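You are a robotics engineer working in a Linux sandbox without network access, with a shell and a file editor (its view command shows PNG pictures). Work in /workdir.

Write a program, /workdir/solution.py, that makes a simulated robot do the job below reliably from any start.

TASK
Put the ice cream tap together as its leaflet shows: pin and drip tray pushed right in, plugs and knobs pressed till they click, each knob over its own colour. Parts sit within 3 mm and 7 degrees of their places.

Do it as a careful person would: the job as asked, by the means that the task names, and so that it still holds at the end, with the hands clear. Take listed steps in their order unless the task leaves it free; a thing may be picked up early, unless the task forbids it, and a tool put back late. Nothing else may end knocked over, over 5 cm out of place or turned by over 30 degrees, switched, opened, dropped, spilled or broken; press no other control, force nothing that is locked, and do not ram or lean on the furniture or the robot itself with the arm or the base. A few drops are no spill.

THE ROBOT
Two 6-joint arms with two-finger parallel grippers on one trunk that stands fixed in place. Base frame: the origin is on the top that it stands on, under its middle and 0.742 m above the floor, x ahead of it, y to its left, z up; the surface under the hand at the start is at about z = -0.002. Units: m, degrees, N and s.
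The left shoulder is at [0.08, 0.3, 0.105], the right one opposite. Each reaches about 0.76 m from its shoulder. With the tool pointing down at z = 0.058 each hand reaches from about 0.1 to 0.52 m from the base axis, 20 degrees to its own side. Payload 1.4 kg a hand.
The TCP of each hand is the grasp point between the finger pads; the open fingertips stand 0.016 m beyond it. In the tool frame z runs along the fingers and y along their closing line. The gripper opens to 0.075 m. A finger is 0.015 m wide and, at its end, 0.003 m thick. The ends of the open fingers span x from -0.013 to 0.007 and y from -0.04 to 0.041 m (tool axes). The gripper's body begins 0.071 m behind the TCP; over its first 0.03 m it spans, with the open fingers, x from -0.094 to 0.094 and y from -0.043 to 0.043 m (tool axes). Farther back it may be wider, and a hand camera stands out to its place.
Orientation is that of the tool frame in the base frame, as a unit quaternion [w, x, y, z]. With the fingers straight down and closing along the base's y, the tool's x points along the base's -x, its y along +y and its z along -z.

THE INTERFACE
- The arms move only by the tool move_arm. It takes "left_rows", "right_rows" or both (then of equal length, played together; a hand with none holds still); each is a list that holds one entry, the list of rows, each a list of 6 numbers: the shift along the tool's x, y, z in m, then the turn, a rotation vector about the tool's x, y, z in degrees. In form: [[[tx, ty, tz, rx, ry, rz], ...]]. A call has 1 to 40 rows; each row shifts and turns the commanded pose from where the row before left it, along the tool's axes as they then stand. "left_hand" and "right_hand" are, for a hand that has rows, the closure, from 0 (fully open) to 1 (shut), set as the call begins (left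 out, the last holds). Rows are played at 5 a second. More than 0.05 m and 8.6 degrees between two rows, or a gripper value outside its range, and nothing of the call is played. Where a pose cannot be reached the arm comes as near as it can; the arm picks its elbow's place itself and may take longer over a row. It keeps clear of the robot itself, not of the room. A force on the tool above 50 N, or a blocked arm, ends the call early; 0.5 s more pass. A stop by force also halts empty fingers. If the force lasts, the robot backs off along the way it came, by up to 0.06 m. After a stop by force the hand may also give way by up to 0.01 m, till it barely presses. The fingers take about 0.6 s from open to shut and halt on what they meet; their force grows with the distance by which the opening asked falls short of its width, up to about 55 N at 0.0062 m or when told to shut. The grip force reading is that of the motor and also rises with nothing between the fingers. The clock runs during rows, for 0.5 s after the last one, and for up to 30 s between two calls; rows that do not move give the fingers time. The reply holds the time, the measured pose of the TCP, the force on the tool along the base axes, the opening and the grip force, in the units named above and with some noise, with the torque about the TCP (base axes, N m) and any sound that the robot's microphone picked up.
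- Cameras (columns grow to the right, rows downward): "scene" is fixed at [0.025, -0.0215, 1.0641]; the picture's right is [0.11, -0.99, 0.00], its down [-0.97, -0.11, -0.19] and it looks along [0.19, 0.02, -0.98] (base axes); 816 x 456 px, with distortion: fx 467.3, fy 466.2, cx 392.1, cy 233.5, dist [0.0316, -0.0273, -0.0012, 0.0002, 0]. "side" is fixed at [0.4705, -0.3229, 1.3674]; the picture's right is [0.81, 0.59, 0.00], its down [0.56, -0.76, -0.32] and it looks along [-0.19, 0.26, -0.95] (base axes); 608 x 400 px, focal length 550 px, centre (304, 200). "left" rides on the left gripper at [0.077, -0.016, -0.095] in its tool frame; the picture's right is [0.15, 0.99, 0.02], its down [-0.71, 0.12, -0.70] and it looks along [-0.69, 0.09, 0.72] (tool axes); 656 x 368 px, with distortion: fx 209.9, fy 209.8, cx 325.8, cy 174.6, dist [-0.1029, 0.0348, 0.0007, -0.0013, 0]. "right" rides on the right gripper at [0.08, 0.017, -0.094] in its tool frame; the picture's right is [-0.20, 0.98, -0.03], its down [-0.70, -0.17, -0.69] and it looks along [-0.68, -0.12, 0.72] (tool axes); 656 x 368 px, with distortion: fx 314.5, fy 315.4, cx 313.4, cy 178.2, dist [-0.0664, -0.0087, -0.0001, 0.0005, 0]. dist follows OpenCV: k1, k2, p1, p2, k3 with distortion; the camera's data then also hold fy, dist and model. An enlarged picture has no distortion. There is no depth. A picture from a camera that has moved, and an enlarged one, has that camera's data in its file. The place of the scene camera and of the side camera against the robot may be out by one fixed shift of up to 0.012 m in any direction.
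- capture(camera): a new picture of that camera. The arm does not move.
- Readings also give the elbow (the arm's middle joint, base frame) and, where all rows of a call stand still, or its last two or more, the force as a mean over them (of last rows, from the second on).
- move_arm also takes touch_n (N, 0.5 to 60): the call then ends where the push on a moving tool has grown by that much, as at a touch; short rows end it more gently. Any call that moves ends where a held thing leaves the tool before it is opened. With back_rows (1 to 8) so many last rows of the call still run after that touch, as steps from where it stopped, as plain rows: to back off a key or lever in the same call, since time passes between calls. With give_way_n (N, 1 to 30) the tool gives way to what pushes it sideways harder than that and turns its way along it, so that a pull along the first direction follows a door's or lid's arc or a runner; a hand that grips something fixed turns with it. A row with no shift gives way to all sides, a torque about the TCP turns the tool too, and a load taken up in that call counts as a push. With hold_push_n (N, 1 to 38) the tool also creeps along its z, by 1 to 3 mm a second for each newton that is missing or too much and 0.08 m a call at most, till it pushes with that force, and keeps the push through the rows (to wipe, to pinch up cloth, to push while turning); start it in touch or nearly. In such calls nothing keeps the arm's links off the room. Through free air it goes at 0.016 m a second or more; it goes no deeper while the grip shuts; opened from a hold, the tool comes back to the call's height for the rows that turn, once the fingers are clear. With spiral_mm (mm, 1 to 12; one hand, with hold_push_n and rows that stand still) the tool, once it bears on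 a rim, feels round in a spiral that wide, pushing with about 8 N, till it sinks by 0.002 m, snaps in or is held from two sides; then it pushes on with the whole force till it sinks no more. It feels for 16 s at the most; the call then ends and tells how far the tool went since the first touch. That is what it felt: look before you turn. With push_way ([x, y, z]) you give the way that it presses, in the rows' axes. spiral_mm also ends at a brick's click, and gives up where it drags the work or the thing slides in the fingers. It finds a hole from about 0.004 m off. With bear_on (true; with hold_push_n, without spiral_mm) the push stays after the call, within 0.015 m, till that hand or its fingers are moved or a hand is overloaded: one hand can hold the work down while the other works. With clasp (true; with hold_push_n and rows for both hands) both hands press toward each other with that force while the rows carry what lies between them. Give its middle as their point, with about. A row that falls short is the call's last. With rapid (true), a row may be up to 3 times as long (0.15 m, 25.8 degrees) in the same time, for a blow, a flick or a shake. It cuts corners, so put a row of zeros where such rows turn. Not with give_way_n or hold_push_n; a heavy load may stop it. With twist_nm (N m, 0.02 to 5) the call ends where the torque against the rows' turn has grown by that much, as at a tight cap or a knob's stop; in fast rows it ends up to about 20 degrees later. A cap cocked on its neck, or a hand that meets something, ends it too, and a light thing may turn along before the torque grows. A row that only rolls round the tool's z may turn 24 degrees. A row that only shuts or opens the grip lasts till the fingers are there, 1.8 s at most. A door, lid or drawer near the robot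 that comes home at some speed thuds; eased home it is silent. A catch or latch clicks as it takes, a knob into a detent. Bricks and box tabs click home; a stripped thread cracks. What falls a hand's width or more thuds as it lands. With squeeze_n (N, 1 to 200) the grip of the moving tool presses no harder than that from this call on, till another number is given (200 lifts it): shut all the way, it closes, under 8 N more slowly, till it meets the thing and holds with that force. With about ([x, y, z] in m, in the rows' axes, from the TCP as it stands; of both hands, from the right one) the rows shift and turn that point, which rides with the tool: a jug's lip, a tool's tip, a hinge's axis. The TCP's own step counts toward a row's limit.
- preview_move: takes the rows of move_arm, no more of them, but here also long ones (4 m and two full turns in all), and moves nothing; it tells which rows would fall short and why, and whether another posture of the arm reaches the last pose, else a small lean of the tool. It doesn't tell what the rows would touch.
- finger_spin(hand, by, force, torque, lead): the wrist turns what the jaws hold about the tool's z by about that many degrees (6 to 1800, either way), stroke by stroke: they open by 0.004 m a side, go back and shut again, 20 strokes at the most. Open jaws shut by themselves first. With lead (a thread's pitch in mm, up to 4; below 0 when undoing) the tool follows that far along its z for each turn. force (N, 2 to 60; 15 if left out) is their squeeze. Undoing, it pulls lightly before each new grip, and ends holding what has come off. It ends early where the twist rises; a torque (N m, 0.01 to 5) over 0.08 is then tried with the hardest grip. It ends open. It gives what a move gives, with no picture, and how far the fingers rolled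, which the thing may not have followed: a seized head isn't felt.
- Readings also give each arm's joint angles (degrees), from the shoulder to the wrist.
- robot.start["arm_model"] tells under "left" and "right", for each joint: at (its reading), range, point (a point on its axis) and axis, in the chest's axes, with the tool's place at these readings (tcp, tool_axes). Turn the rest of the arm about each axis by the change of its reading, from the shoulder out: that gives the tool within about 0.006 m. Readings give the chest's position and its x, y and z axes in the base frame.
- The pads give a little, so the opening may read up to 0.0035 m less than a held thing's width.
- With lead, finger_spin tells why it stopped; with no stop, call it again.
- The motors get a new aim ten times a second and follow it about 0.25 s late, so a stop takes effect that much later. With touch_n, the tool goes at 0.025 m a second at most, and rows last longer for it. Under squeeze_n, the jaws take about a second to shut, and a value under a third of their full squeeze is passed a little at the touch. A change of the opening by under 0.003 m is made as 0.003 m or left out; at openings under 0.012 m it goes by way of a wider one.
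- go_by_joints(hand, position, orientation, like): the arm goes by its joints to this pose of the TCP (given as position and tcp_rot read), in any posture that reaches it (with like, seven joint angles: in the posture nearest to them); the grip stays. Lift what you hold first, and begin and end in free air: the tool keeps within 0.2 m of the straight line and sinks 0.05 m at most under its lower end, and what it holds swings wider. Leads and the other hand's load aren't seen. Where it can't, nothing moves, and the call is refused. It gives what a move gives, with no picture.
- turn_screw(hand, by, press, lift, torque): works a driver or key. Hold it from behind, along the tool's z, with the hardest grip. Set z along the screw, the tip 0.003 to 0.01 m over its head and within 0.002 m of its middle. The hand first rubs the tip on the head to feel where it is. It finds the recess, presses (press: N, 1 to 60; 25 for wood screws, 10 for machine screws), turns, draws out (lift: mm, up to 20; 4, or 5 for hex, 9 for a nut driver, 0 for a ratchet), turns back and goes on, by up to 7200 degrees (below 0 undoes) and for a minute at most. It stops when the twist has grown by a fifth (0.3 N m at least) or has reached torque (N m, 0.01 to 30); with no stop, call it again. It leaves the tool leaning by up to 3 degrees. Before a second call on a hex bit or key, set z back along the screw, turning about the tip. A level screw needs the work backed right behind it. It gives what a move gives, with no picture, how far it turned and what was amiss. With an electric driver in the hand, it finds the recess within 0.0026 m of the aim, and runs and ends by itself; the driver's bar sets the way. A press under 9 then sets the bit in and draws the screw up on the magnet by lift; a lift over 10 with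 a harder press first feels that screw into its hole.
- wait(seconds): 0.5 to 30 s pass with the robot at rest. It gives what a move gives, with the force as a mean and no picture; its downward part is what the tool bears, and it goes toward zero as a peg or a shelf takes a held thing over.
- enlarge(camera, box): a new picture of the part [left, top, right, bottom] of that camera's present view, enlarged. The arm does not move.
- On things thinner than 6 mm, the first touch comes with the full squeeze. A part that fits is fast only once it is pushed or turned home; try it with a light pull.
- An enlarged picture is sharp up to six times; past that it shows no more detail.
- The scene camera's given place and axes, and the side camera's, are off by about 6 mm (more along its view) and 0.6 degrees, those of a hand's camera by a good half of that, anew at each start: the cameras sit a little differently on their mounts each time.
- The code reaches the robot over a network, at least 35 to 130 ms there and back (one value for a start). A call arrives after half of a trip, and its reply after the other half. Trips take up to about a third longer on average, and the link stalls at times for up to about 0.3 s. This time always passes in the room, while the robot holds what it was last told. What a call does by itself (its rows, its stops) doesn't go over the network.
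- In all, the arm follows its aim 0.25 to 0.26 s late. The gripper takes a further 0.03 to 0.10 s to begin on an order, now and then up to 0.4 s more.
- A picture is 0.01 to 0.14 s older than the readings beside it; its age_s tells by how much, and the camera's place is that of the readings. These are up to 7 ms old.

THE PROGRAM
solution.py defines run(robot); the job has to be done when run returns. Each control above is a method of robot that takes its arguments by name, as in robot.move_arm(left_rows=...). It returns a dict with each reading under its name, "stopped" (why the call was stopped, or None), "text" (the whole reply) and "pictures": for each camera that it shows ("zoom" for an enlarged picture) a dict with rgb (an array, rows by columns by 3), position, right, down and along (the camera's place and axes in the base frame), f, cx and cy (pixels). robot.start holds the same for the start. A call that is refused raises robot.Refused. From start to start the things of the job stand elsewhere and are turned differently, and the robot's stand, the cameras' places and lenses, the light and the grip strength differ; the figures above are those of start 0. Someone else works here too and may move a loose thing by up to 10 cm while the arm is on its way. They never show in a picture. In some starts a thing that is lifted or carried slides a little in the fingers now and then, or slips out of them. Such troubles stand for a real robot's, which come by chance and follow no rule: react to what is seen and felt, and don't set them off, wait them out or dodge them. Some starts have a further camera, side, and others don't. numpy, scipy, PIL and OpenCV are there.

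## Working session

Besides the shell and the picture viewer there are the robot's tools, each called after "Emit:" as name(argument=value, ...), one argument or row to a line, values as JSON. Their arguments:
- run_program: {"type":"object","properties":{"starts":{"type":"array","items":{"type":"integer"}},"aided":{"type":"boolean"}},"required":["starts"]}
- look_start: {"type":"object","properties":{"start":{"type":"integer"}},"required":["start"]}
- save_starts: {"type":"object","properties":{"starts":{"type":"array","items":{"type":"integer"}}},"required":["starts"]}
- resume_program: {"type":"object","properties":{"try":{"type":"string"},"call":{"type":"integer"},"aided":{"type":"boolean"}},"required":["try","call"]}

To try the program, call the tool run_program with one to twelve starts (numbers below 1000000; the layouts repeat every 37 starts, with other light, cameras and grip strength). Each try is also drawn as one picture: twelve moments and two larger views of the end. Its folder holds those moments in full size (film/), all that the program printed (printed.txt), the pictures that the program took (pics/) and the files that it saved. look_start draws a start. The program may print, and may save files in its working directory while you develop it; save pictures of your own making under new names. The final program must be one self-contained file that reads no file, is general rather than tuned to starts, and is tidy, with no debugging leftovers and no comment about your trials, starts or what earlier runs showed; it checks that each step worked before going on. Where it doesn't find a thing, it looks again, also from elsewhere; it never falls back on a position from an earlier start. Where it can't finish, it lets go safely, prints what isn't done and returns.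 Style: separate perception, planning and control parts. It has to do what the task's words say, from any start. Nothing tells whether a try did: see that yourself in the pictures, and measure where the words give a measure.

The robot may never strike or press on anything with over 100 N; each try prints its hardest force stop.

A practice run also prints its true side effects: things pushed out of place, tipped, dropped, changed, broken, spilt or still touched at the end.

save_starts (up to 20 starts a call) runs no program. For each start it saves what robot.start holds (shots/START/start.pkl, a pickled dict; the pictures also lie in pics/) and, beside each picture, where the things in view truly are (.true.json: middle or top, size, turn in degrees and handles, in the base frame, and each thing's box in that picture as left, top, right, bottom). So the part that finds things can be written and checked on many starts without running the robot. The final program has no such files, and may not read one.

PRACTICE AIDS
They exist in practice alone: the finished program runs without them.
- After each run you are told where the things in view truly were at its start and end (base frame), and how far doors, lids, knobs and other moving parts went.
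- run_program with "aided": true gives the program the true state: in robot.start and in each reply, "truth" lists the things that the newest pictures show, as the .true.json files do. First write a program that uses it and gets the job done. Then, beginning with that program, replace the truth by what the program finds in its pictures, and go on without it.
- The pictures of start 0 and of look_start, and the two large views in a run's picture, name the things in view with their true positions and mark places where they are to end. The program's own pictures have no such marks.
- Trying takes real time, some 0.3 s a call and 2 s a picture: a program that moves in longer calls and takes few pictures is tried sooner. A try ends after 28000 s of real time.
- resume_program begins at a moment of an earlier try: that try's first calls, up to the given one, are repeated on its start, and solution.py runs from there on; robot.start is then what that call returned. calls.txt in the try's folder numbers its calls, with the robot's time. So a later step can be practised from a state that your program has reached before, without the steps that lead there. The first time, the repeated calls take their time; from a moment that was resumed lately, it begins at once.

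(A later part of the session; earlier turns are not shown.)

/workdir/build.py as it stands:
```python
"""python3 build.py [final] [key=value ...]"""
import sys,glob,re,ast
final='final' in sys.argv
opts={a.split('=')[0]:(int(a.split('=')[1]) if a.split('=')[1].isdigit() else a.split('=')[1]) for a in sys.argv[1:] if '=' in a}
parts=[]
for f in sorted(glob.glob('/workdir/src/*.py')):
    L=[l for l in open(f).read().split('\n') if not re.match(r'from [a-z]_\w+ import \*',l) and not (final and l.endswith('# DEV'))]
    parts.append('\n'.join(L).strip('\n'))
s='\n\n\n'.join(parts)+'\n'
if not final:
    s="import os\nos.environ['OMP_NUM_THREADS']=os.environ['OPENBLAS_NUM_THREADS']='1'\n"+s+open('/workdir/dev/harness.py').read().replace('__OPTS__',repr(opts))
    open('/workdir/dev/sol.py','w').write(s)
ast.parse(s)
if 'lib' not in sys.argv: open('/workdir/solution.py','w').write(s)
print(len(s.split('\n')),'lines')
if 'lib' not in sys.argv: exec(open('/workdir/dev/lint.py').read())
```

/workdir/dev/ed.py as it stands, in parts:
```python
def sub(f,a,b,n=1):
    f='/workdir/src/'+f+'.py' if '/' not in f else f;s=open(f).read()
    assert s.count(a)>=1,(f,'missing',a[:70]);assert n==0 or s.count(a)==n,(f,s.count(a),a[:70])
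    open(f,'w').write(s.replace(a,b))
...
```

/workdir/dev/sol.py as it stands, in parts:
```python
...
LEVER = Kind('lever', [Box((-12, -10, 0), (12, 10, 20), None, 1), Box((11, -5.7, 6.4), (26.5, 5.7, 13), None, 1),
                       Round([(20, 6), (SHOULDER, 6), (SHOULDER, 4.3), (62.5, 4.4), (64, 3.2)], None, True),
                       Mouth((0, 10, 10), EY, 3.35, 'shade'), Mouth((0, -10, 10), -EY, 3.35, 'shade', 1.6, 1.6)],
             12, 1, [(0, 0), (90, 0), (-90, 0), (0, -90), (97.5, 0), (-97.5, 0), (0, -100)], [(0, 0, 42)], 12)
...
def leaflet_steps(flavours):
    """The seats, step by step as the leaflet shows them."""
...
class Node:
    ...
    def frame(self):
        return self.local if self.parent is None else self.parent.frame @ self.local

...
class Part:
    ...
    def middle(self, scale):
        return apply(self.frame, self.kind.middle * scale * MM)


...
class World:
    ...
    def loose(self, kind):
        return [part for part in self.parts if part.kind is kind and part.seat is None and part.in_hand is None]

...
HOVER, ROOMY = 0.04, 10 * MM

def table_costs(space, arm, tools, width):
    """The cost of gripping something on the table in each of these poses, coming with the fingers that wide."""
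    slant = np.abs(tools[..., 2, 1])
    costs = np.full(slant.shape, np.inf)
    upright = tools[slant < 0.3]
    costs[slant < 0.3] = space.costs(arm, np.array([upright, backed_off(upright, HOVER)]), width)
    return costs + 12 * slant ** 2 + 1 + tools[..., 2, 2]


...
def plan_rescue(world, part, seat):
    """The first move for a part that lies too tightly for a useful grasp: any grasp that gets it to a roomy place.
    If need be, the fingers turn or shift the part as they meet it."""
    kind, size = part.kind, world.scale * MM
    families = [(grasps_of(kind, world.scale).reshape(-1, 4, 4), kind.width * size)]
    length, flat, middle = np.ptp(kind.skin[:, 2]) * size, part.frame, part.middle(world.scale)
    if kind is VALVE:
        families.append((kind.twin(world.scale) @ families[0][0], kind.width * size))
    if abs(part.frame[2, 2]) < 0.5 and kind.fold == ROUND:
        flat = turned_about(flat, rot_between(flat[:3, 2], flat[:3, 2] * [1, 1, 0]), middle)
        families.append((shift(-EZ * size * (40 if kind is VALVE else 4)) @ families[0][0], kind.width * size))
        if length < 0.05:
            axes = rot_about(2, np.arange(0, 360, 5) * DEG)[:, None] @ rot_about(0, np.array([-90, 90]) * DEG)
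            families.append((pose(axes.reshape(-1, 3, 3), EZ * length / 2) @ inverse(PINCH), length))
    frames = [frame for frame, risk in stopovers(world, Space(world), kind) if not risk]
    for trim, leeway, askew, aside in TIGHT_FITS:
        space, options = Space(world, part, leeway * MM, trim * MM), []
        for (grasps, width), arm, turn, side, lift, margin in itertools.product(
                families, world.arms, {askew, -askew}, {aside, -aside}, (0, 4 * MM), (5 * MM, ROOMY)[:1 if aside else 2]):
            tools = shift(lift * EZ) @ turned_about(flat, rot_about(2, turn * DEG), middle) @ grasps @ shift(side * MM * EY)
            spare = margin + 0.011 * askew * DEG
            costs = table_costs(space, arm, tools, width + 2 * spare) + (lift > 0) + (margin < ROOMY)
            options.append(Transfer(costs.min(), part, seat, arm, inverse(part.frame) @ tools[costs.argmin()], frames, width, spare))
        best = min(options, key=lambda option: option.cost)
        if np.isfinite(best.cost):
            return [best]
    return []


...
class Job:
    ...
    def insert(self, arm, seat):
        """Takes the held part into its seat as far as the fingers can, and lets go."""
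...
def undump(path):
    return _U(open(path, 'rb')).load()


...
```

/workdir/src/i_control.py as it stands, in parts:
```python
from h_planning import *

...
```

```bash
cd /workdir && sed -n 420,540p src/j_job.py; cat src/f_table.py
```

```text
            driver.feed(start, way, np.arange(3, short + 12, 3) * MM, 4)
            driver.press(start, way, force)
            seat.clicked |= driver.clicks > 0 or (force > 40 and short < 1.2)
            driver.relax()
            driver.glide(shift(-way * 0.016) @ arm.tool, 0.009)

    def fill(self, seats):
        """Fills one of these seats, the one farthest from where its parts lie."""
        world = self.world
        lying = [part.frame[:3, 3] for seat in seats for part in world.loose(seat.kind)]
        seats = sorted(seats, key=lambda seat: -sum(norm(world.on_tap(seat.place) - place) for place in lying))
        seats = [seat for seat in seats if world.loose(seat.kind)]
        if not seats:
            raise Setback('a part is not in sight')
        seats = [seat for seat in seats if seat.kind is seats[0].kind]
        for attempt in range(7):
            transfers = plan_transfers(world, seats, 2.5 + 0.5 * attempt)
            if not transfers:
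                break
            transfer = min(transfers, key=lambda option: seats.index(option.seat))
            log('transfer', transfer.part.kind.name, transfer.seat.place, transfer.arm.hand, round(transfer.cost, 1), 'lean', round(math.atan2(-transfer.grasp[2, 0], -transfer.grasp[2, 2]) / DEG), transfer.stopover and (len(transfer.stopover), transfer.stopover[0][:3, 3], transfer.width, transfer.margin))  # DEV
            if not self.pick(transfer):
                continue
            if transfer.stopover is None:
                return self.deliver(transfer.arm, transfer.seat)
            self.put_down(transfer.arm, transfer.stopover)
        raise Setback('the %s cannot be brought to its seat' % seats[0].kind.name)

    # The whole job

    def begin(self):
        for arm, driver in self.drivers.items():
            raised = pose(tool_axes(0, 15 * DEG), arm.read[:3, 3] + [-0.085, 0, 0.07])
            driver.send([blend(arm.read, raised, share) for share in (0.2, 0.5, 0.8, 1)])
            driver.follow([PARK * arm.mirror])

    def clear_hands(self):
        """Puts down what the hands still hold, and parks them."""
        world = self.world
        for arm, driver in self.drivers.items():
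            driver.relax()
            if arm.held and self.has_lost(arm):
                world.drop(arm)
            if arm.held:
                self.put_down(arm, [frame for frame, _ in stopovers(world, Space(world), arm.held.kind)])
        self.park_both()

    def unlocked_seats(self):
        """The seats of the step in hand, and those of the levers while no pin holds them."""
        for before, step in zip([[]] + self.steps, self.steps):
            if not all(seat.done for seat in step):
                return [seat for seat in before * (step[0].kind is PIN) + step if not (seat.clicks and seat.done)]
        return []

    def assemble(self):
        for step in self.steps:
            while not all(seat.done for seat in step):
                checkpoint(self)  # DEV
                count, waiting = sum(seat.done for seat in step), [seat for seat in step if seat.part and not seat.done]
                if waiting:
                    self.push_home(waiting[0])
                else:
                    self.fill([seat for seat in step if not seat.part])
                if step[0].kind is LEVER and all(seat.done for seat in step):
                    self.check_seats(step)
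                    if not all(seat.done for seat in step):
                        raise Setback('a lever has shifted')
                if sum(seat.done for seat in step) > count:
                    self.failures, self.world.mishaps = 0, []

    def note_setback(self, setback):
        log('SETBACK', setback)  # DEV
        print('Setback:', setback)
        self.world.mishaps += [self.attempt] * bool(self.attempt)
        self.failures, self.attempt = self.failures + 1, None

    def finish(self):
        """Leaves the hands empty and clear, and tells what is not done."""
        for _ in range(4):
            try:
                self.clear_hands()
                break
            except Setback as setback:
                self.note_setback(setback)
        for arm, driver in self.drivers.items():
            with contextlib.suppress(Setback):
                if arm.held:
                    height = arm.held.skin(self.world.scale)[:, 2].min() - self.world.table
                    driver.feed(arm.tool, -EZ, np.arange(0, max(height, 0) + 5 * MM, 4 * MM), 6)
                    self.let_go(arm, 10)
                    self.park(arm)
        undone = [seat.kind.name for step in self.steps for seat in step if not seat.done] if self.steps else ['all steps']
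        log('FINISH', undone)  # DEV
        print('Not done: ' + ', '.join(undone) if undone else 'The tap is put together.')

    def work(self):
        for count in range(SETBACKS):
            try:
                if count or self.surveys:
                    self.clear_hands()
                else:
                    self.begin()
                self.survey()
                self.assemble()
                break
            except Setback as setback:
                self.note_setback(setback)
            if self.failures >= SETBACKS_IN_A_ROW:
                break
        self.finish()


def run(robot):
    Job(robot).work()
from e_calibration import *

# ======================================================================================
# Perception: a map of the table, and the parts on it
# ======================================================================================

CELL, MAP_CORNER, MAP_SHAPE = 2.5 * MM, np.array([-0.2, -0.9]), (420, 720)
LEAFLET_WIDTH, LEAFLET_HEIGHT = 0.43, 0.28


def cell_of(points):
    cells = np.clip(np.round((points[..., :2] - MAP_CORNER) / CELL).astype(int), 0, np.array(MAP_SHAPE) - 1)
    return cells[..., 0], cells[..., 1]


def place_of(cells, height):
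    flat = MAP_CORNER + CELL * np.asarray(cells, float)
    return np.concatenate([flat, np.full(flat.shape[:-1] + (1,), height)], -1)


def disc(radius):
    steps = np.arange(-int(radius), int(radius) + 1)
    return (np.hypot(steps[:, None], steps) <= radius).astype(np.uint8)


def footprint(points, margin=0.0):
    mask = np.zeros(MAP_SHAPE, np.uint8)
    hull = cv2.convexHull(np.round((points[:, 1::-1] - MAP_CORNER[::-1]) / CELL * 16).astype(np.int32))
    cv2.fillConvexPoly(mask, hull, 1, shift=4)
    return cv2.dilate(mask, disc(margin / CELL)) > 0


def from_above(view, image, height):
    """An image with the view's outline, laid on the map at that height."""
    back, zoom = inverse(view.camera.frame), np.array(image.shape[1::-1]) / view.size
    lens = np.diag([*(view.focal * zoom), 1])
    lens[:2, 2] = (view.centre + 0.5) * zoom - 0.5
    plane = np.column_stack([back[:3, 1] * CELL, back[:3, 0] * CELL, apply(back, [*MAP_CORNER, height])])
    return cv2.warpPerspective(image, lens @ plane, MAP_SHAPE[::-1], flags=cv2.WARP_INVERSE_MAP | cv2.INTER_NEAREST)


class Part:
    """A part of the tap: on the table, in a hand or in its seat."""

    def __init__(self, kind, frame, support=1.0, evidence=0.0):
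        self.kind, self.frame, self.support, self.evidence = kind, frame, support, evidence
        self.seat, self.in_hand = None, None

    def node(self, scale, spread=None):
        return Node(self.frame, spread, self.kind.shapes, scale, traced=spread is not None)

    def skin(self, scale):
        return apply(self.frame, self.kind.skin * scale * MM)

    def middle(self, scale):
        return apply(self.frame, self.kind.middle * scale * MM)


def find_boards(points, table, tap):
    """The boards (leaflets) that lean back and face about as the tap does: the lower and upper corners of each."""
    boards = []
    headings, slopes = np.meshgrid(heading(tap[:3, 0]) + np.arange(-15, 16, 1.0) * DEG, np.arange(56, 76, 2.5) * DEG)
    normals = (ring(headings) - EZ / np.tan(slopes)[..., None]).reshape(-1, 3)
    points = points - table * EZ
    for _ in range(7):
        high = points[points[:, 2] > 0.02]
        votes = np.array([np.bincount(np.clip(high @ n / 0.004, 0, 249).astype(int), minlength=250) for n in normals])
        votes[:, [0, -1]] = 0
        best, offset = np.unravel_index(ndimage.uniform_filter1d(votes * 1.0, 3).argmax(), votes.shape)
        back, slope, offset = level(headings.flat[best]), math.tan(slopes.flat[best]), (offset + 0.5) * 0.004
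        along, behind = np.cross(EZ, back), points @ normals[best] - offset
        strips = np.round(points @ along / 0.005).astype(int) + 300
        counts = np.bincount(strips[(np.abs(behind) < 0.008) & (points[:, 2] > 0.035)], minlength=600)
        runs, _ = ndimage.label(ndimage.binary_closing(ndimage.binary_opening(counts >= 5, [1] * 2), [1] * 10))
        run = np.flatnonzero(runs == np.bincount(runs, counts * (runs > 0)).argmax())
        run = np.sort(run[np.argsort(np.abs((run - 300) * 0.005 - tap[:3, 3] @ along))[:int(LEAFLET_WIDTH / 0.005)]])
        within = (strips >= run[0] - 3) & (strips <= run[-1] + 3)
        on_it = points[within & (np.abs(behind) < 0.008), 2]
        if runs.any() and (on_it > 0.06).sum() > 60 and ((on_it > 0.02) & (on_it < 0.06)).sum() > 60 and len(run) > 24:
            ends = (run[[0, -1]] + [-301, -299]) * 0.005
            far = int(ends.sum() > 0)
            ends[far] += (2 * far - 1) * max(LEAFLET_WIDTH - np.ptp(ends), 0)
            boards.append(np.array([[back * (offset + z / slope) + along * end + EZ * (table + z) for end in ends]
                                    for z in (0, LEAFLET_HEIGHT)]))
            points = points[np.abs(points @ along - ends.mean()) > LEAFLET_WIDTH / 2 + 0.01]
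        else:
            points = points[~within | (np.abs(behind) > 0.008)]
    return boards


class Overview:
    """What a set of views says about each place on the table. Boards seen before are kept unless they show again."""

    def __init__(self, views, tap, table, boards):
        self.views, self.table, self.blockers = views, table, [tap]
        self.small = [cv2.resize(view.rgb, None, fx=0.5, fy=0.5, interpolation=cv2.INTER_AREA) for view in views]
        self.clear = [self.unblocked(view, small) for view, small in zip(views, self.small)]
        self.agreement, self.surface = self.sweep()
        cells = np.argwhere((self.agreement > 0.22) & ~footprint(apply(tap.frame, skin_of(tap.shapes) * MM), 0.03))
        cloud = place_of(cells, table) + EZ * self.surface[tuple(cells.T)][:, None]
        self.boards = find_boards(cloud, table, tap.frame)
        self.boards += [old for old in boards if all(norm((old - new).mean((0, 1))) > 0.2 for new in self.boards)]
        for board in self.boards:
            face = np.vstack([board[0], board[1, ::-1]]) / MM
            self.blockers.append(Node(np.eye(4), shapes=[Prism(face, face - 5 * EZ, None)], traced=False))
        self.clear = [self.unblocked(view, small) for view, small in zip(views, self.small)]
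        self.plain = [self.plain_grey(small) * clear for small, clear in zip(self.small, self.clear)]
        self.seen, votes = self.count(self.clear, 0), self.count(self.plain, 0)
        bare = ndimage.binary_opening((votes >= 1) & (votes >= 0.26 * self.seen), disc(1.5))
        labels, _ = ndimage.label(bare)
        self.bare = bare & (np.bincount(labels.ravel())[labels] * CELL ** 2 > 0.07 ** 2)

    def unblocked(self, view, small):
        coarse = np.moveaxis(np.mgrid[2:view.size[1]:4, 2:view.size[0]:4], 0, -1)[..., ::-1]
        rays = view.rays(coarse).reshape(-1, 3)
        clear = np.isinf(first_hit(view.gripper + self.blockers, view.camera.frame[:3, 3], rays)) & (rays[:, 2] < -0.3)
        return cv2.erode(cv2.resize(clear.reshape(coarse.shape[:2]).astype(np.uint8), small.shape[1::-1]), disc(3.2))

    @staticmethod
    def plain_grey(small):
        smooth, grey = cv2.GaussianBlur(small, (0, 0), 0.6), small.mean(2)
        slope = np.hypot(*(cv2.Sobel(np.log(smooth + 20), -1, k, 1 - k) for k in (0, 1))).max(2) / 8
        plain = (slope < 0.028) & (np.linalg.norm(tint_of(smooth), axis=2) < 0.15) & (grey > 0.4 * np.percentile(grey, 70))
        return cv2.morphologyEx(plain.astype(np.uint8), cv2.MORPH_OPEN, disc(3.2))

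    def count(self, images, height):
        return sum(from_above(view, image, self.table + height) for view, image in zip(self.views, images))

    def sweep(self):
        """For each place, how well the views' fine detail agrees at the best height, and that height."""
        details = []
        for small, clear in zip(self.small, self.clear):
            logs = np.log(small + 30)
            detail = cv2.GaussianBlur(logs, (0, 0), 0.7) - cv2.GaussianBlur(logs, (0, 0), 2.25)
            detail /= np.sqrt(cv2.GaussianBlur((detail ** 2).sum(2), (0, 0), 2.5) + 0.03 ** 2)[..., None]
            details.append(np.dstack([detail * clear[..., None], clear]).astype(np.float32))
        best, surface = np.zeros((2,) + MAP_SHAPE, np.float32)
        for height in np.arange(0, 0.22, 0.004):
            total, squares = np.zeros((2,) + MAP_SHAPE + (4,), np.float32)
            for view, detail in zip(self.views, details):
                laid = from_above(view, detail, self.table + height)
                total += laid
                cv2.accumulateSquare(laid, squares)
            pairs = total * total - squares
            score = cv2.blur(cv2.transform(pairs, np.float32([[1, 1, 1, 0]])) / (pairs[..., 3] + 6), (7, 7))
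            surface[score > best] = height
            best = np.maximum(best, score)
        return best, surface

    def hull(self, tables):
        """For each place, the height of the lowest line of sight over it to one of these pixels."""
        heights = np.full(MAP_SHAPE, 0.12, np.float32)
        for height in np.arange(0.115, 0, -0.005):
            heights[self.count(tables, height) >= 1] = height
        return heights

    def heights(self, explained):
        """How high the things may be that are not explained: each no higher than the lowest line of
        sight over it to bare table. Shadows and tape hide no more table than they cover, and are left
        out. Also gives the places that are not bare."""
        onto_bare = [self.bare[cell_of(view.on_level(np.moveaxis(np.indices(clear.shape), 0, -1)[..., ::-1] * 2 + 0.5,
                                                     self.table))] * clear for view, clear in zip(self.views, self.clear)]
        heights = self.hull([cv2.dilate(plain * bare, disc(1)) for plain, bare in zip(self.plain, onto_bare)])
        clutter = ndimage.binary_opening(~self.bare & ~explained & (self.seen >= 2), disc(2.3))
        breadth = cv2.dilate(ndimage.distance_transform_edt(clutter).astype(np.float32) * CELL, disc(10))
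        relief = cv2.dilate(cv2.blur((heights - self.hull(onto_bare)) * clutter, (5, 5)), disc(10))
        self.relief = relief  # DEV
        heights = np.minimum(heights, 3.5 * breadth - 0.015) * ((relief > 0.007) | (breadth > 0.028))
        heights = np.maximum(heights, self.surface * (self.agreement > 0.4))
        heights = cv2.medianBlur((heights * clutter * (heights > 0.021)).astype(np.float32), 5)
        for board in self.boards:
            cells = np.argwhere(footprint(board.reshape(4, 3), 5 * MM))
            rise = (board[1, 0] - board[0, 0]) * [1, 1, 0]
            heights[tuple(cells.T)] = 0.02 + LEAFLET_HEIGHT * (place_of(cells, 0) - board[0, 0]) @ rise / (rise @ rise)
        return heights, ~(self.bare | explained)

    @staticmethod
    def glitter(small):
        logs = np.log(small.mean(2) + 20)
        detail = cv2.blur(np.abs(logs - cv2.GaussianBlur(logs, (0, 0), 2)), (5, 5))
        return ramp(detail, 0.015, 0.06) * ramp(np.linalg.norm(tint_of(small), axis=2), 0.3, 0.15)

    def share(self, test, heights):
        """The share of views in which each place passes a test, at each of these heights."""
        images = [(test(small) * clear).astype(np.float32) for small, clear in zip(self.small, self.clear)]
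        return np.array([self.count(images, z) / (self.count(self.clear, z) + 0.7) for z in heights])

    def leads(self, kind, taken):
        """Places outside those taken where a part of this kind may lie, the likeliest first."""
        if kind.colour in TINTS:
            share = self.share(lambda small: likeness(small, kind.colour), [0.012])[0]
        elif kind.colour == 'black':
            share = self.share(lambda small: ramp(small.max(2) / np.percentile(small, 70), 0.6, 0.4), [0.01])[0]
        else:
            shares = self.share(self.glitter, [0.008, 0.02, 0.035, 0.05])
            share = shares.min(0) + 0.3 * shares[:2].min(0)
        share = (share * ~taken).astype(np.float32)
        inner, outer = {TRAY: (20, 70), LEVER: (3, 20)}.get(kind, (5, 25))
        peak = cv2.GaussianBlur(share, (0, 0), inner * MM / CELL) - cv2.GaussianBlur(share, (0, 0), outer * MM / CELL)
        near_bare = ndimage.distance_transform_edt(~self.bare) * CELL < outer * MM + 0.015
        cells = np.argwhere((peak == cv2.dilate(peak, disc(7))) & (peak > 0.12) & near_bare & ~taken)
        return place_of(cells[np.argsort(-peak[tuple(cells.T)])], self.table)


def resting_spread(frame, slide, turn, sink=1.0 * MM, tilt=0.5 * DEG):
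    """The spread of a part that may slide and turn on the table."""
    return np.kron(np.eye(2), frame[:3, :3].T) @ np.diag([slide, slide, sink, tilt, tilt, turn])


def open_views(views, point, radius, blockers):
    """The views that show most of a ball, the sharpest first."""
    points, rated = point + np.vstack([ring(np.arange(8) * math.pi / 4), 0 * EZ]) * radius, []
    for view in views:
        eye = view.camera.frame[:3, 3]
        shown = view.shows(view.project(points)) & (first_hit(view.gripper + blockers, eye, points - eye) > 1)
        if shown.mean() > 0.6:
            rated.append((shown.mean() ** 3 * view.focal / norm(point - eye), view))
    return [view for _, view in sorted(rated, key=lambda pair: -pair[0])]


def match_part(kind, views, place, radius, scale, blockers, rests):
    """The part of this kind that best explains the views near a place on the table."""
    middle = kind.resting(0, place, 0, scale) @ shift(kind.middle * scale * MM)
    radius += 0.025 * (kind is TRAY) + 0.015 * (kind is LEVER and len(rests) > 1)
    reach = 10 * MM if kind is TRAY else 3 * MM
    matchers = [Matcher(view, middle[:3, 3], radius, 1.3 * kind.radius * MM, 1.2 * MM) for view in views]
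    guesses = []
    for rest in rests:
        for yaw in kind.yaws(rest, min(15 * DEG, 6 / kind.radius)):
            node = Node(kind.resting(rest, place, yaw, scale), shapes=kind.shapes, scale=scale)
            found = [matcher.best(node, blockers) for matcher in matchers]
            guesses.append((sum(score for score, _ in found), node.frame, found))
    parts = []
    for _, frame, found in sorted(guesses, key=lambda guess: -guess[0])[:max(4, len(rests))]:
        centre = apply(frame, kind.middle * scale * MM)
        view, (_, move) = max(zip(views, found), key=lambda pair: pair[1][0])
        frame = shift(view.on_level(view.project(centre + move), centre[2]) - centre) @ frame
        parts.append(refine_part(Part(kind, frame), views, scale, blockers, reach))
    best = max(parts, key=lambda part: part.evidence)
    twin = refine_part(Part(kind, best.frame @ kind.twin(scale)), views, scale, blockers, reach)
    match_part.all = parts, twin  # DEV
    better = twin.evidence > best.evidence + 20 * len(views) * (kind is VALVE and best.frame[2, 2] > 0.5)
    return twin if better and twin.skin(scale)[:, 2].min() > place[2] - 9 * MM else best


def refine_part(part, views, scale, blockers, reach):
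    node = part.node(scale, resting_spread(part.frame, 10 * MM, 20 * DEG))
    for view in views:
        view.anchor(0.8 * MM if len(views) > 1 else 0.0)
    fit(views, [node] + blockers, reach, 0.4 * MM)
    for view in views:
        view.anchor()
    return Part(part.kind, node.frame, node.support, node.evidence)


def find_parts(overview, kind, wanted, scale, taken, rests):
    """Parts of a kind outside the places that are taken, the surest first."""
    found, tried = [], taken.copy()
    for place in overview.leads(kind, taken)[:wanted + 17]:
        views = open_views(overview.views, place + 0.012 * EZ, min(kind.radius, 40) * MM, overview.blockers)[:3]
        if len(views) >= 2 and not tried[cell_of(place)]:
            part = match_part(kind, views, place, (12 + 0.15 * kind.radius) * MM, scale, overview.blockers, rests)
            if part.support > 0.3 and tried[cell_of(apply(part.frame, kind.cover * scale * MM))].mean() < 0.2:
                found.append(part)
                tried |= footprint(part.skin(scale), 4 * MM)
        if sum(part.support > 0.5 for part in found) >= wanted:
            break
    return sorted(found, key=lambda part: -part.support)
```

```bash
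cd /workdir && cat src/g_world.py; cat dev/t_lev3.py dev/t_lev4.py
```

```text
from f_table import *

# ======================================================================================
# Perception: all that is known of the bench, and how new pictures change it
# ======================================================================================

PINCH = shift(10 * MM * EZ)
SURE = 0.52
FOOT = np.array([0.037, 0.1, 0.056])


def slip_between(before, after):
    """By how much a part has slid and turned at the pads between two of its poses in a hand."""
    slip = twist_between(inverse(before) @ PINCH, inverse(after) @ PINCH)
    return np.array([norm(slip[:3]), norm(slip[3:])])


def squared(in_hand):
    """A part's pose in the hand once the pads have turned its axis across their closing line, or along it."""
    axis = in_hand[:3, 2]
    return turned_about(in_hand, rot_between(axis, axis * (EY if abs(axis[1]) > 0.7 else 1 - EY)), PINCH[:3, 3])


def least_support(kind):
    """How well pictures must bear a part out for it to count as seen. Bare metal has edges all over."""
    return 0.4 if kind.colour is None else 0.27


class World:
    def __init__(self, start):
        self.arms = [Arm(hand, start) for hand in HANDS]
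        self.calibration = Calibration(self.arms)
        self.shapes, self.flavours, self.tap_known = tap_shapes(), None, False
        self.parts, self.overview, self.mishaps = [], None, []
        self.clutter, self.covered = np.zeros(MAP_SHAPE, np.float32), np.ones(MAP_SHAPE, bool)

    @property
    def table(self):
        return self.calibration.state[2]

    @property
    def scale(self):
        return self.calibration.scale

    def other(self, arm):
        return self.arms[arm is self.arms[0]]

    def on_tap(self, points):
        return apply(self.calibration.tap, np.asarray(points, float) * self.scale * MM)

    def way(self, seat):
        return self.calibration.tap[:3, :3] @ seat.way

    def seat_frame(self, seat, short=0.0):
        return self.calibration.tap @ pose(seat.axes, (seat.place - seat.way * short) * self.scale * MM)

    def offset(self, seat, part):
        """How far a part is short of its seat and beside the way in (mm), and by how much it is turned."""
        frame = inverse(self.calibration.tap) @ part.frame
        home = pose(seat.axes, seat.place)
        miss = apply(frame, seat.lead * self.scale * MM) / (self.scale * MM) - apply(home, seat.lead)
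        axis = 2 if part.kind.fold > 2 else 0
        turned = angle_between(frame[:3, axis], home[:3, axis])
        return -miss @ seat.way, norm(np.cross(miss, seat.way)), max(turned, angle_between(frame[:3, 2], home[:3, 2]))

    def loose(self, kind):
        return [part for part in self.parts if part.kind is kind and part.seat is None and part.in_hand is None]

    def tap_node(self, traced=False):
        return Node(self.calibration.tap, shapes=self.shapes, scale=self.scale, traced=traced)

    def part_nodes(self, without=None):
        return [part.node(self.scale) for part in self.parts if part is not without]

    def blockers(self, without=None):
        return [self.tap_node()] + self.part_nodes(without)

    def note(self, reply):
        for arm in self.arms:
            before = arm.q
            arm.note(reply)
            self.calibration.travelled(arm, norm(arm.q - before))
            if arm.held:
                arm.held.frame = arm.tool @ arm.held.in_hand

    def heights(self, without=None, trim=0.0):
        """The height of everything over the table, but for one part and for what the hands hold.
        The clutter's outlines are taken back by `trim`."""
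        heights = cv2.erode(self.clutter, disc(trim / CELL))
        heights[footprint(ring(np.arange(12) * math.pi / 6) * 0.06)] = 0.03
        heights[footprint(self.on_tap(BASE))] = PLATE * MM * self.tap_known
        nodes = [self.tap_node()] * self.tap_known
        parts = [part for part in self.parts if part is not without and part.in_hand is None]
        nodes += [part.node(self.scale) for part in parts]
        if not any(part.kind is PIN and part.seat for part in self.parts):
            nodes += [Node(part.frame, shapes=LEVER_BERTH, scale=self.scale) for part in parts if part.kind is LEVER and part.seat]
        for node in nodes:
            centre, radius = ball_around(tuple(node.shapes))
            centre = apply(node.frame, centre * self.scale * MM)
            cells = np.argwhere(footprint(centre + corners((-1, -1, 0), (1, 1, 0)) * radius * self.scale * MM))
            eye = centre * [1, 1, 0] + EZ * (self.table + 20)
            tops = 20 * (1 - first_hit([node], eye, place_of(cells, self.table) - eye))
            np.maximum.at(heights, tuple(cells.T), tops)
        return heights

    # The tap and the arms

    def learn_cameras(self, views):
        for arm in self.arms:
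            own = [view for view in views if view.arm is arm]
            arm.white = colour_cast(own)
            for view in own:
                view.rgb /= arm.white.astype(np.float32)
            self.calibration.set_bracket(arm, find_bracket(arm, own))

    def sight_tap(self, view, frame, play, blockers=()):
        """How well a view bears out the tap near this pose, and the sighting. Valves and plugs that are
        home count as marks of the tap."""
        view.anchor(play)
        nodes, move = [Node(frame, shapes=self.shapes, scale=self.scale), *blockers], frame @ inverse(self.calibration.tap)
        for part in self.parts:
            if part.kind in (VALVE, PLUG) and part.seat and part.seat.done:
                spread = np.array([0.25, 0.25, 0.5, 0, 0, 0]) * MM
                nodes.append(Node(move @ self.seat_frame(part.seat), spread, part.kind.shapes, self.scale))
            else:
                nodes.append(Part(part.kind, move @ part.frame if part.seat else part.frame).node(self.scale))
        fit([view], nodes, min(play, 5 * MM), 0.3 * MM)
        points = sum(node.points for node in nodes)
        support = sum(node.support * node.points for node in nodes) / points if points > 50 else 0.0
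        if points > 50: log('  tap', view.arm.hand, round(support, 2), points, (self.calibration.miss(self.calibration.state, view.sighting(nodes[0])) / [MM, MM, MM, DEG, DEG, DEG]).round(1))  # DEV
        return support, view.sighting(nodes[0])

    def sight_tap_anew(self, view, blockers):
        """Seeks the tap all round the place where a view fails to show it. Gives None unless it is surely
        found; if so, the arm has more play in this posture than usual."""
        moves = 5 * MM * ring(np.arange(6) * math.pi / 3) @ view.camera.frame[:3, :3].T
        found = [self.sight_tap(view, shift(move) @ self.calibration.tap, 10 * MM, blockers) for move in moves]
        best = max(found, key=lambda option: option[0])
        if best[0] < SURE:
            return None
        self.calibration.loosen_arm(view.arm, 0.5 * DEG)
        return best

    def seek_tap(self, view, rough):
        """The sighting of the tap in a view from a camera that may be tilted by several degrees, or None."""
        top, best = apply(rough, TOP * self.scale * MM * EZ), (SURE, None)
        for tilt in [0 * EZ, *(4 * DEG * ring(np.arange(6) * math.pi / 3)), *(8 * DEG * ring(np.arange(10) * math.pi / 5))]:
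            found = self.sight_tap(view, turned_about(rough, rot(tilt), top), 20 * MM)
            best = max(best, found, key=lambda option: option[0])
            if best[0] > SURE + 0.1:
                break
        return best[1]

    def absorb(self, sightings, rounds=2):
        """Refines the calibration; the parts in the tap go with the tap."""
        before = self.calibration.tap
        self.calibration.absorb(sightings, rounds)
        self.carry_with_tap(before)

    def carry_with_tap(self, before):
        for part in self.parts:
            if part.seat:
                part.frame = self.calibration.tap @ inverse(before) @ part.frame

    def match_tap(self, view):
        """The tap's rough pose from its edges in one view, sought around where it stood. It may be None."""
        tap, best = self.calibration.tap, (0.3, None)
        for x, y in itertools.product((-0.07, 0, 0.07), repeat=2):
            middle = self.on_tap((0, 0, TOP - 10)) + [x, y, 0]
            if not view.shows(view.project(middle), 20):
                continue
            matcher = Matcher(view, middle, 0.05, 0.16, 3 * MM)
            for turn in np.arange(-35, 36, 7) * DEG:
                node = Node(shift([x, y, 0]) @ tap @ spin(turn), shapes=self.shapes, scale=self.scale)
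                score, move = matcher.best(node)
                if score > best[0]:
                    best = score, shift(view.on_level(view.project(middle + move), middle[2]) - middle) @ node.frame
        return best[1]

    def rough_taps(self, view, agreed):
        """Rough poses of the tap to try in a view; None where a search fails. Other views may have `agreed` on one."""
        if not self.overview:
            view.anchor()
            yield spot_tap(view, self.table, self.scale)
        if self.tap_known:
            view.anchor()
            yield self.match_tap(view) if agreed is None else agreed

    def find_tap(self, views, moved=True):
        """Finds the tap wherever it stands. Tells whether it was seen."""
        sightings, frame = [], None
        for view in views:
            for rough in self.rough_taps(view, frame if self.overview and len(sightings) > 1 else None):
                found = None if rough is None else self.seek_tap(view, rough)
                if found:
                    sightings, frame = sightings + [found], rough
                    break
        if sightings and moved:
            before = self.calibration.tap
            self.calibration.state[[0, 1, 3]] = *frame[:2, 3], heading(frame[:3, 0])
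            self.calibration.loosen_tap(0.05)
            self.carry_with_tap(before)
            self.tap_known = True
        self.absorb(sightings, 6)
        return bool(sightings)

    def track_tap(self, views, play, least, blockers=()):
        """Refines the calibration by the views that bear the tap out by `least`. Gives the arm of each."""
        found = [self.sight_tap(view, self.calibration.tap, play, blockers) for view in views]
        if self.overview and len(views) <= 2:
            found = [(0 < first[0] <= least and self.sight_tap_anew(view, blockers)) or first for view, first in zip(views, found)]
        sightings = [sighting for support, sighting in found if support > least]
        if self.overview and sightings and min(map(self.calibration.slip, sightings)) > 2.5 * MM:
            self.calibration.loosen_tap(0.01)
        self.absorb(sightings, 2 + 2 * (len(views) > 2))
        for view in views:
            view.anchor()
        return [sighting[0] for sighting in sightings]

    def read_labels(self, views):
        """The flavours of the three labels from left to right, or None where the views leave it open."""
        likes, blockers = np.zeros((3, 3)), self.blockers()
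        spots = np.array([(FRONT - 1, y, TOP - 24.3 + z) for y in range(-20, 21, 4) for z in (-11, -8, 8, 11)])
        for view, (row, y) in itertools.product(views, enumerate(ROWS)):
            points, eye = self.on_tap(spots + EY * y), view.camera.frame[:3, 3]
            pixels = view.project(points)
            shown = view.shows(pixels) & (first_hit(blockers + view.gripper, eye, points - eye) > 1)
            if unit(points[0] - eye) @ self.calibration.tap[:3, 0] > 0.25:
                likes[row] += [np.mean(likeness(sample(view.rgb, pixels), flavour) * shown) for flavour in FLAVOURS]
        rated = sorted((likes[range(3), order].sum(), order) for order in itertools.permutations(range(3)))
        if rated[-1][0] > 1.3 * rated[-2][0] + 0.3:
            self.flavours = [FLAVOURS[k] for k in rated[-1][1]]
            self.shapes = tap_shapes(self.flavours)
        return self.flavours

    # The table

    def take_stock(self, views):
        """Starts afresh with the loose parts that a round of views shows. Gives those known before."""
        untouched, former = self.overview is None, [part for part in self.parts if not part.seat]
        self.overview = Overview(views, self.tap_node(), self.table, [] if untouched else self.overview.boards)
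        self.parts = [part for part in self.parts if part.seat]
        for kind in STOCK:
            wanted = self.missing(kind)
            if wanted:
                rests = [0] if kind is LEVER and untouched else range(len(kind.rests))
                self.parts += find_parts(self.overview, kind, wanted, self.scale, self.explained(3 * MM), rests)[:wanted]
        self.draw_map()
        return former

    def missing(self, kind):
        return STOCK[kind] - sum(part.kind is kind for part in self.parts)

    def explained(self, margin):
        mask = footprint(self.on_tap(BASE), margin)
        for arm in self.arms:
            mask |= footprint(arm.kinematics.base + corners(-FOOT, FOOT), margin)
        for part in self.parts:
            mask |= footprint(part.skin(self.scale), margin)
        return mask

    def draw_map(self):
        self.clutter, self.covered = self.overview.heights(self.explained(13 * MM))
        for arm in self.arms:
            foot = footprint(arm.kinematics.base + ring(np.arange(12) * math.pi / 6) * [0.08, 0.14, 0])
            self.clutter[foot] = np.minimum(self.clutter[foot], 0.02)

    def recognise(self, kind, views, place, radius, expected=None):
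        """The part of this kind that close views show near a place on the table, or None."""
        blockers = self.blockers(expected)
        part = match_part(kind, views, np.array([*place[:2], self.table]), radius, self.scale, blockers,
                          range(len(kind.rests)))
        if expected:
            same = refine_part(expected, views, self.scale, blockers, 5 * MM)
            part = same if same.evidence > part.evidence - (12 if expected.support > 0.6 else 3) else part
        log('recognise', kind.name, round(part.support, 2), round(part.frame[2, 2], 1), part.middle(self.scale), expected and (round(same.support, 2), (twist_between(expected.frame, part.frame) / [MM, MM, MM, DEG, DEG, DEG]).round(1)))  # DEV
        show('rec', views, [part.node(self.scale, [])] + blockers)  # DEV
        return part if part.support > 0.4 else None

    # Parts in a hand and in the tap

    def drop(self, arm):
        """Takes the part that has left a hand to lie on the table below it."""
        part, arm.held = arm.held, None
        part.frame, part.in_hand = shift(EZ * (self.table - part.skin(self.scale)[:, 2].min())) @ part.frame, None

    def likely_slips(self, views):
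        """The few slides and turns between the pads that best explain views of a held part."""
        part, tool = views[0].arm.held, views[0].tool
        slides = np.array([(x, 0, z) for x in np.arange(-24, 25, 1.5) for z in np.arange(-24, 25, 1.5)]) * MM
        tilts = np.arange(-90, 91, 5) * DEG
        matchers = [Matcher(view, part.middle(self.scale), 0.03, part.kind.radius * MM, MM) for view in views]
        matchers[0].hide(views[0].gripper[:3])
        scores = -0.1 * np.abs(tilts)[:, None] - 3 * np.linalg.norm(slides, axis=1)
        for row, tilt in zip(scores, tilts):
            frame = tool.frame @ PINCH @ pose(rot_about(1, tilt)) @ inverse(PINCH) @ part.in_hand
            node = Node(frame, shapes=part.kind.shapes, scale=self.scale)
            row += sum(matcher.rate(node, self.blockers(part), slides @ tool.frame[:3, :3].T) for matcher in matchers)
        peaks = np.argwhere(scores == ndimage.maximum_filter(scores.reshape(len(tilts), 33, 33), 5).reshape(scores.shape))
        return [pose(rot_about(1, tilts[i]), slides[j]) for i, j in peaks[np.argsort(-scores[tuple(peaks.T)])[:5]]]

    def fit_held(self, views, in_hand, slack, reach, slip=np.eye(4)):
        """The held part's node, fitted from this pose in the hand after a slip."""
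        part = views[0].arm.held
        for view in views:
            view.anchor(0.5 * MM * (len(views) > 1))
        spread = np.array([4 * MM, 0.7 * MM, 4 * MM, 2 * DEG, 8 * DEG, 2 * DEG]) * (0.4 if part.kind is TRAY else 1)
        grip = Node(PINCH @ slip, spread * slack, parent=views[0].tool)
        roll = [0, 0, 0, 0, 0, 10 * DEG * slack * (part.kind is LEVER)]
        held = Node(inverse(PINCH) @ in_hand, roll, part.kind.shapes, self.scale, parent=grip)
        held.shaded = True
        fit(views, [held, self.tap_node(len(views) > 1)] + self.part_nodes(part), reach)
        return held

    def watch_held(self, views, slack):
        """Refines how the part lies in the hand that took the first view. `slack` (1 at most) is how
        unsure that is. Tells whether the views show the part, unless it is hidden in them."""
        arm = views[0].arm
        part, back = arm.held, inverse(arm.tool_at(views[0].q))
        fits = [self.fit_held(views, part.in_hand, slack, (3 + 4 * slack) * MM), self.fit_held(views, part.in_hand, 1, 10 * MM)]
        if fits[0].points < 12:
            return True
        if fits[0].support < 0.6:
            fits += [self.fit_held(views, part.in_hand, 1, 3 * MM, slip) for slip in self.likely_slips(views)]
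        doubt = 1.5 if part.kind is TRAY else 0.4
        best = max(fits, key=lambda node: node.evidence + 4 * (node is fits[0])
                   - doubt * (slip_between(part.in_hand, back @ node.frame) / [MM, DEG]).sum())
        if slack == 1 and len(views) > 1 and part.kind.fold in (1, ROUND):
            twin = self.fit_held(views, back @ best.frame @ part.kind.twin(self.scale), 1, 5 * MM)
            log('twin', part.kind.name, round(best.evidence), round(twin.evidence))  # DEV
            best = twin if twin.evidence > best.evidence + 25 else best
        log('held', round(best.support, 2), best.points, (twist_between(inverse(PINCH), inverse(PINCH) @ inverse(arm.tool_at(views[0].q)) @ best.frame @ inverse(part.in_hand)) / [MM, MM, MM, DEG, DEG, DEG]).round(1), np.round([n.evidence for n in fits]))  # DEV
        show('held', views, [best, self.tap_node(len(views) > 1)] + self.part_nodes(part))  # DEV
        seen = best.support > least_support(part.kind)
        if seen:
            part.in_hand = back @ best.frame
            part.frame = arm.tool @ part.in_hand
        return seen

    def watch_seated(self, seat, views):
        """Refines where a part sits that was put in its seat. Tells whether the views show it."""
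        part, best = seat.part, None
        way, short = self.way(seat), self.offset(seat, seat.part)[0]
        home = min(self.seat_frame(seat) @ part.kind.turns, key=lambda frame: norm(frame - part.frame))
        guesses = [(home, 0.35)] + [(shift(way * advance * self.scale * MM) @ part.frame, 1.0)
                                    for advance in sorted(np.arange(short, -8 - 24 * (part.kind is LEVER), -5), key=abs)[:14]]
        blockers = self.blockers(part)
        for frame, play in guesses:
            spread = np.column_stack([np.diag([1.5 * MM] * 3 + [3 * DEG] * 3) * play, np.r_[way @ frame[:3, :3] * 0.01, 0, 0, 0]])
            node = Node(frame, spread, part.kind.shapes, self.scale)
            node.shaded = part.kind is TRAY
            fit(views, [node] + blockers, 4 * MM)
            if best is None or node.support > best.support + 0.01:
                best = node
        seen = best.support > least_support(part.kind)
        if seen:
            part.frame = best.frame
        log('seated', round(best.support, 2), best.points, np.array(self.offset(seat, part)) / [1, 1, DEG])  # DEV
        show('seated', views, [best] + blockers)  # DEV
        return seen
import sys; sys.path.insert(0,'/workdir/dev')
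from sol import *
w,views=undump(sys.argv[1])
t=time.time(); w.take_stock(views); print([(p.kind.name[:5],round(p.support,2),p.middle(w.scale).round(3).tolist()) for p in w.parts if p.kind is LEVER],time.time()-t)
seats=[s for s in leaflet_steps(w.flavours)[2]][1:]
dump_=pickle
H.f=None
from sol import _P
with open('/workdir/tmp/w120.pkl','wb') as f: _P(f).dump(slim(w))
for p in w.loose(LEVER):
    t=time.time(); r=plan_rescue(w,p,seats[0]); print('rescue',p.middle(w.scale),[(x.arm.hand,x.cost) for x in r],time.time()-t)
t=time.time(); print([(x.part.middle(w.scale),x.arm.hand,x.cost,x.stopover and len(x.stopover)) for x in plan_transfers(w,seats,2.5)],time.time()-t)
show_map(w)
import sys; sys.path.insert(0,'/workdir/dev')
from sol import *
import sol
w,views=undump(sys.argv[1])
plain=sol.match_part
def spy(kind,views,place,*a):
    t=time.time(); p=plain(kind,views,place,*a)
    if kind is LEVER: print(place[:2],p.middle(w.scale),p.frame[2,:3].round(1),round(p.support,2),round(p.evidence),'%.0fs'%(time.time()-t),flush=True)
    return p
sol.match_part=spy
w.take_stock(views)
```

```bash
cd /workdir && cat dev/ed.py && python3 - <<'E'
import sys; sys.path.insert(0,'dev')
from ed import sub
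sub('h_planning','''def table_costs(space, arm, tools, width):
    """The cost of gripping something on the table in each of these poses, coming with the fingers that wide."""
    slant = np.abs(tools[..., 2, 1])
    costs = np.full(slant.shape, np.inf)
    upright = tools[slant < 0.3]
    costs[slant < 0.3] = space.costs''','''def table_costs(space, arm, tools, width, steepest=0.3):
    """The cost of gripping something on the table in each of these poses, coming with the fingers that wide.
    Their closing line may slope by `steepest`."""
    slant = np.abs(tools[..., 2, 1])
    costs = np.full(slant.shape, np.inf)
    upright = tools[slant < steepest]
    costs[slant < steepest] = space.costs''')
sub('h_planning','''costs = table_costs(space, arm, tools, width + 2 * spare) + (lift > 0) + (margin < ROOMY)''',
'''costs = table_costs(space, arm, tools, width + 2 * spare, 0.3 if trim < 8 else 0.6) + (lift > 0) + (margin < ROOMY)''')
E
python3 build.py lib && cat > dev/t_lev5.py <<'E'
import sys; sys.path.insert(0,'/workdir/dev')
from sol import *
w=undump('/workdir/tmp/w120.pkl')
seats=[s for s in leaflet_steps(w.flavours)[2]][1:]
for p in w.loose(LEVER):
    t=time.time(); r=plan_rescue(w,p,seats[0]); print('rescue',p.middle(w.scale),[(x.arm.hand,x.cost,(p.frame@x.grasp)[2,:3].round(2),x.margin) for x in r],time.time()-t)
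E
python3 dev/t_lev5.py; ls runs/027_start120/dbg | grep -v 'rec\|held\|seated'
```

```text
def sub(f,a,b,n=1):
    f='/workdir/src/'+f+'.py' if '/' not in f else f;s=open(f).read()
    assert s.count(a)>=1,(f,'missing',a[:70]);assert n==0 or s.count(a)==n,(f,s.count(a),a[:70])
    open(f,'w').write(s.replace(a,b))
def between(f,a,b,new):
    f='/workdir/src/'+f+'.py' if '/' not in f else f;s=open(f).read()
    assert s.count(a)==1,(f,s.count(a),a);i=s.index(a);j=len(s) if b is None else s.index(b,i+1)
    open(f,'w').write(s[:i]+new+s[j:])
3031 lines
rescue [ 0.525 -0.129  0.007] [] 0.9677479267120361
0056_survey.pkl
0060_ck.pkl
0060_map.png
0110_ck.pkl
0164_ck.pkl
0216_ck.pkl
0263_ck.pkl
0283_ck.pkl
0366_survey.pkl
0370_ck.pkl
0370_map.png
0414_ck.pkl
0436_ck.pkl
0498_survey.pkl
0539_ck.pkl
0539_map.png
0622_ck.pkl
0687_survey.pkl
0727_ck.pkl
0727_map.png
0776_survey.pkl
0808_ck.pkl
0808_map.png
0856_survey.pkl
0896_ck.pkl
0896_map.png
calls.txt
log.txt
```

```bash
cd /workdir && ls runs/027_start120/film | tail -4; python3 dev/m.py 400 640 runs/027_start120/film/11_*.png runs/027_start120/dbg/0896_map.png; grep -n "LEVER" src/c_models.py
```

```text
08_1118s.png
09_1386s.png
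10_1625s.png
11_1980s.png
95:LEVER = Kind('lever', [Box((-12, -10, 0), (12, 10, 20), None, 1), Box((11, -5.7, 6.4), (26.5, 5.7, 13), None, 1),
99:LEVER_BERTH = [Round([(25, 10), (68, 10)], None)]
104:STOCK = {TRAY: 1, VALVE: 3, PLUG: 2, **dict.fromkeys(KNOBS.values(), 1), PIN: 1, LEVER: 3}
126:            [Seat(LEVER, (HINGE_X, y, TOP), EX, 25, 2.5, 0, (20, 0, 10), (-12, 0, 12), lift=0.7) for y in ROWS],
```

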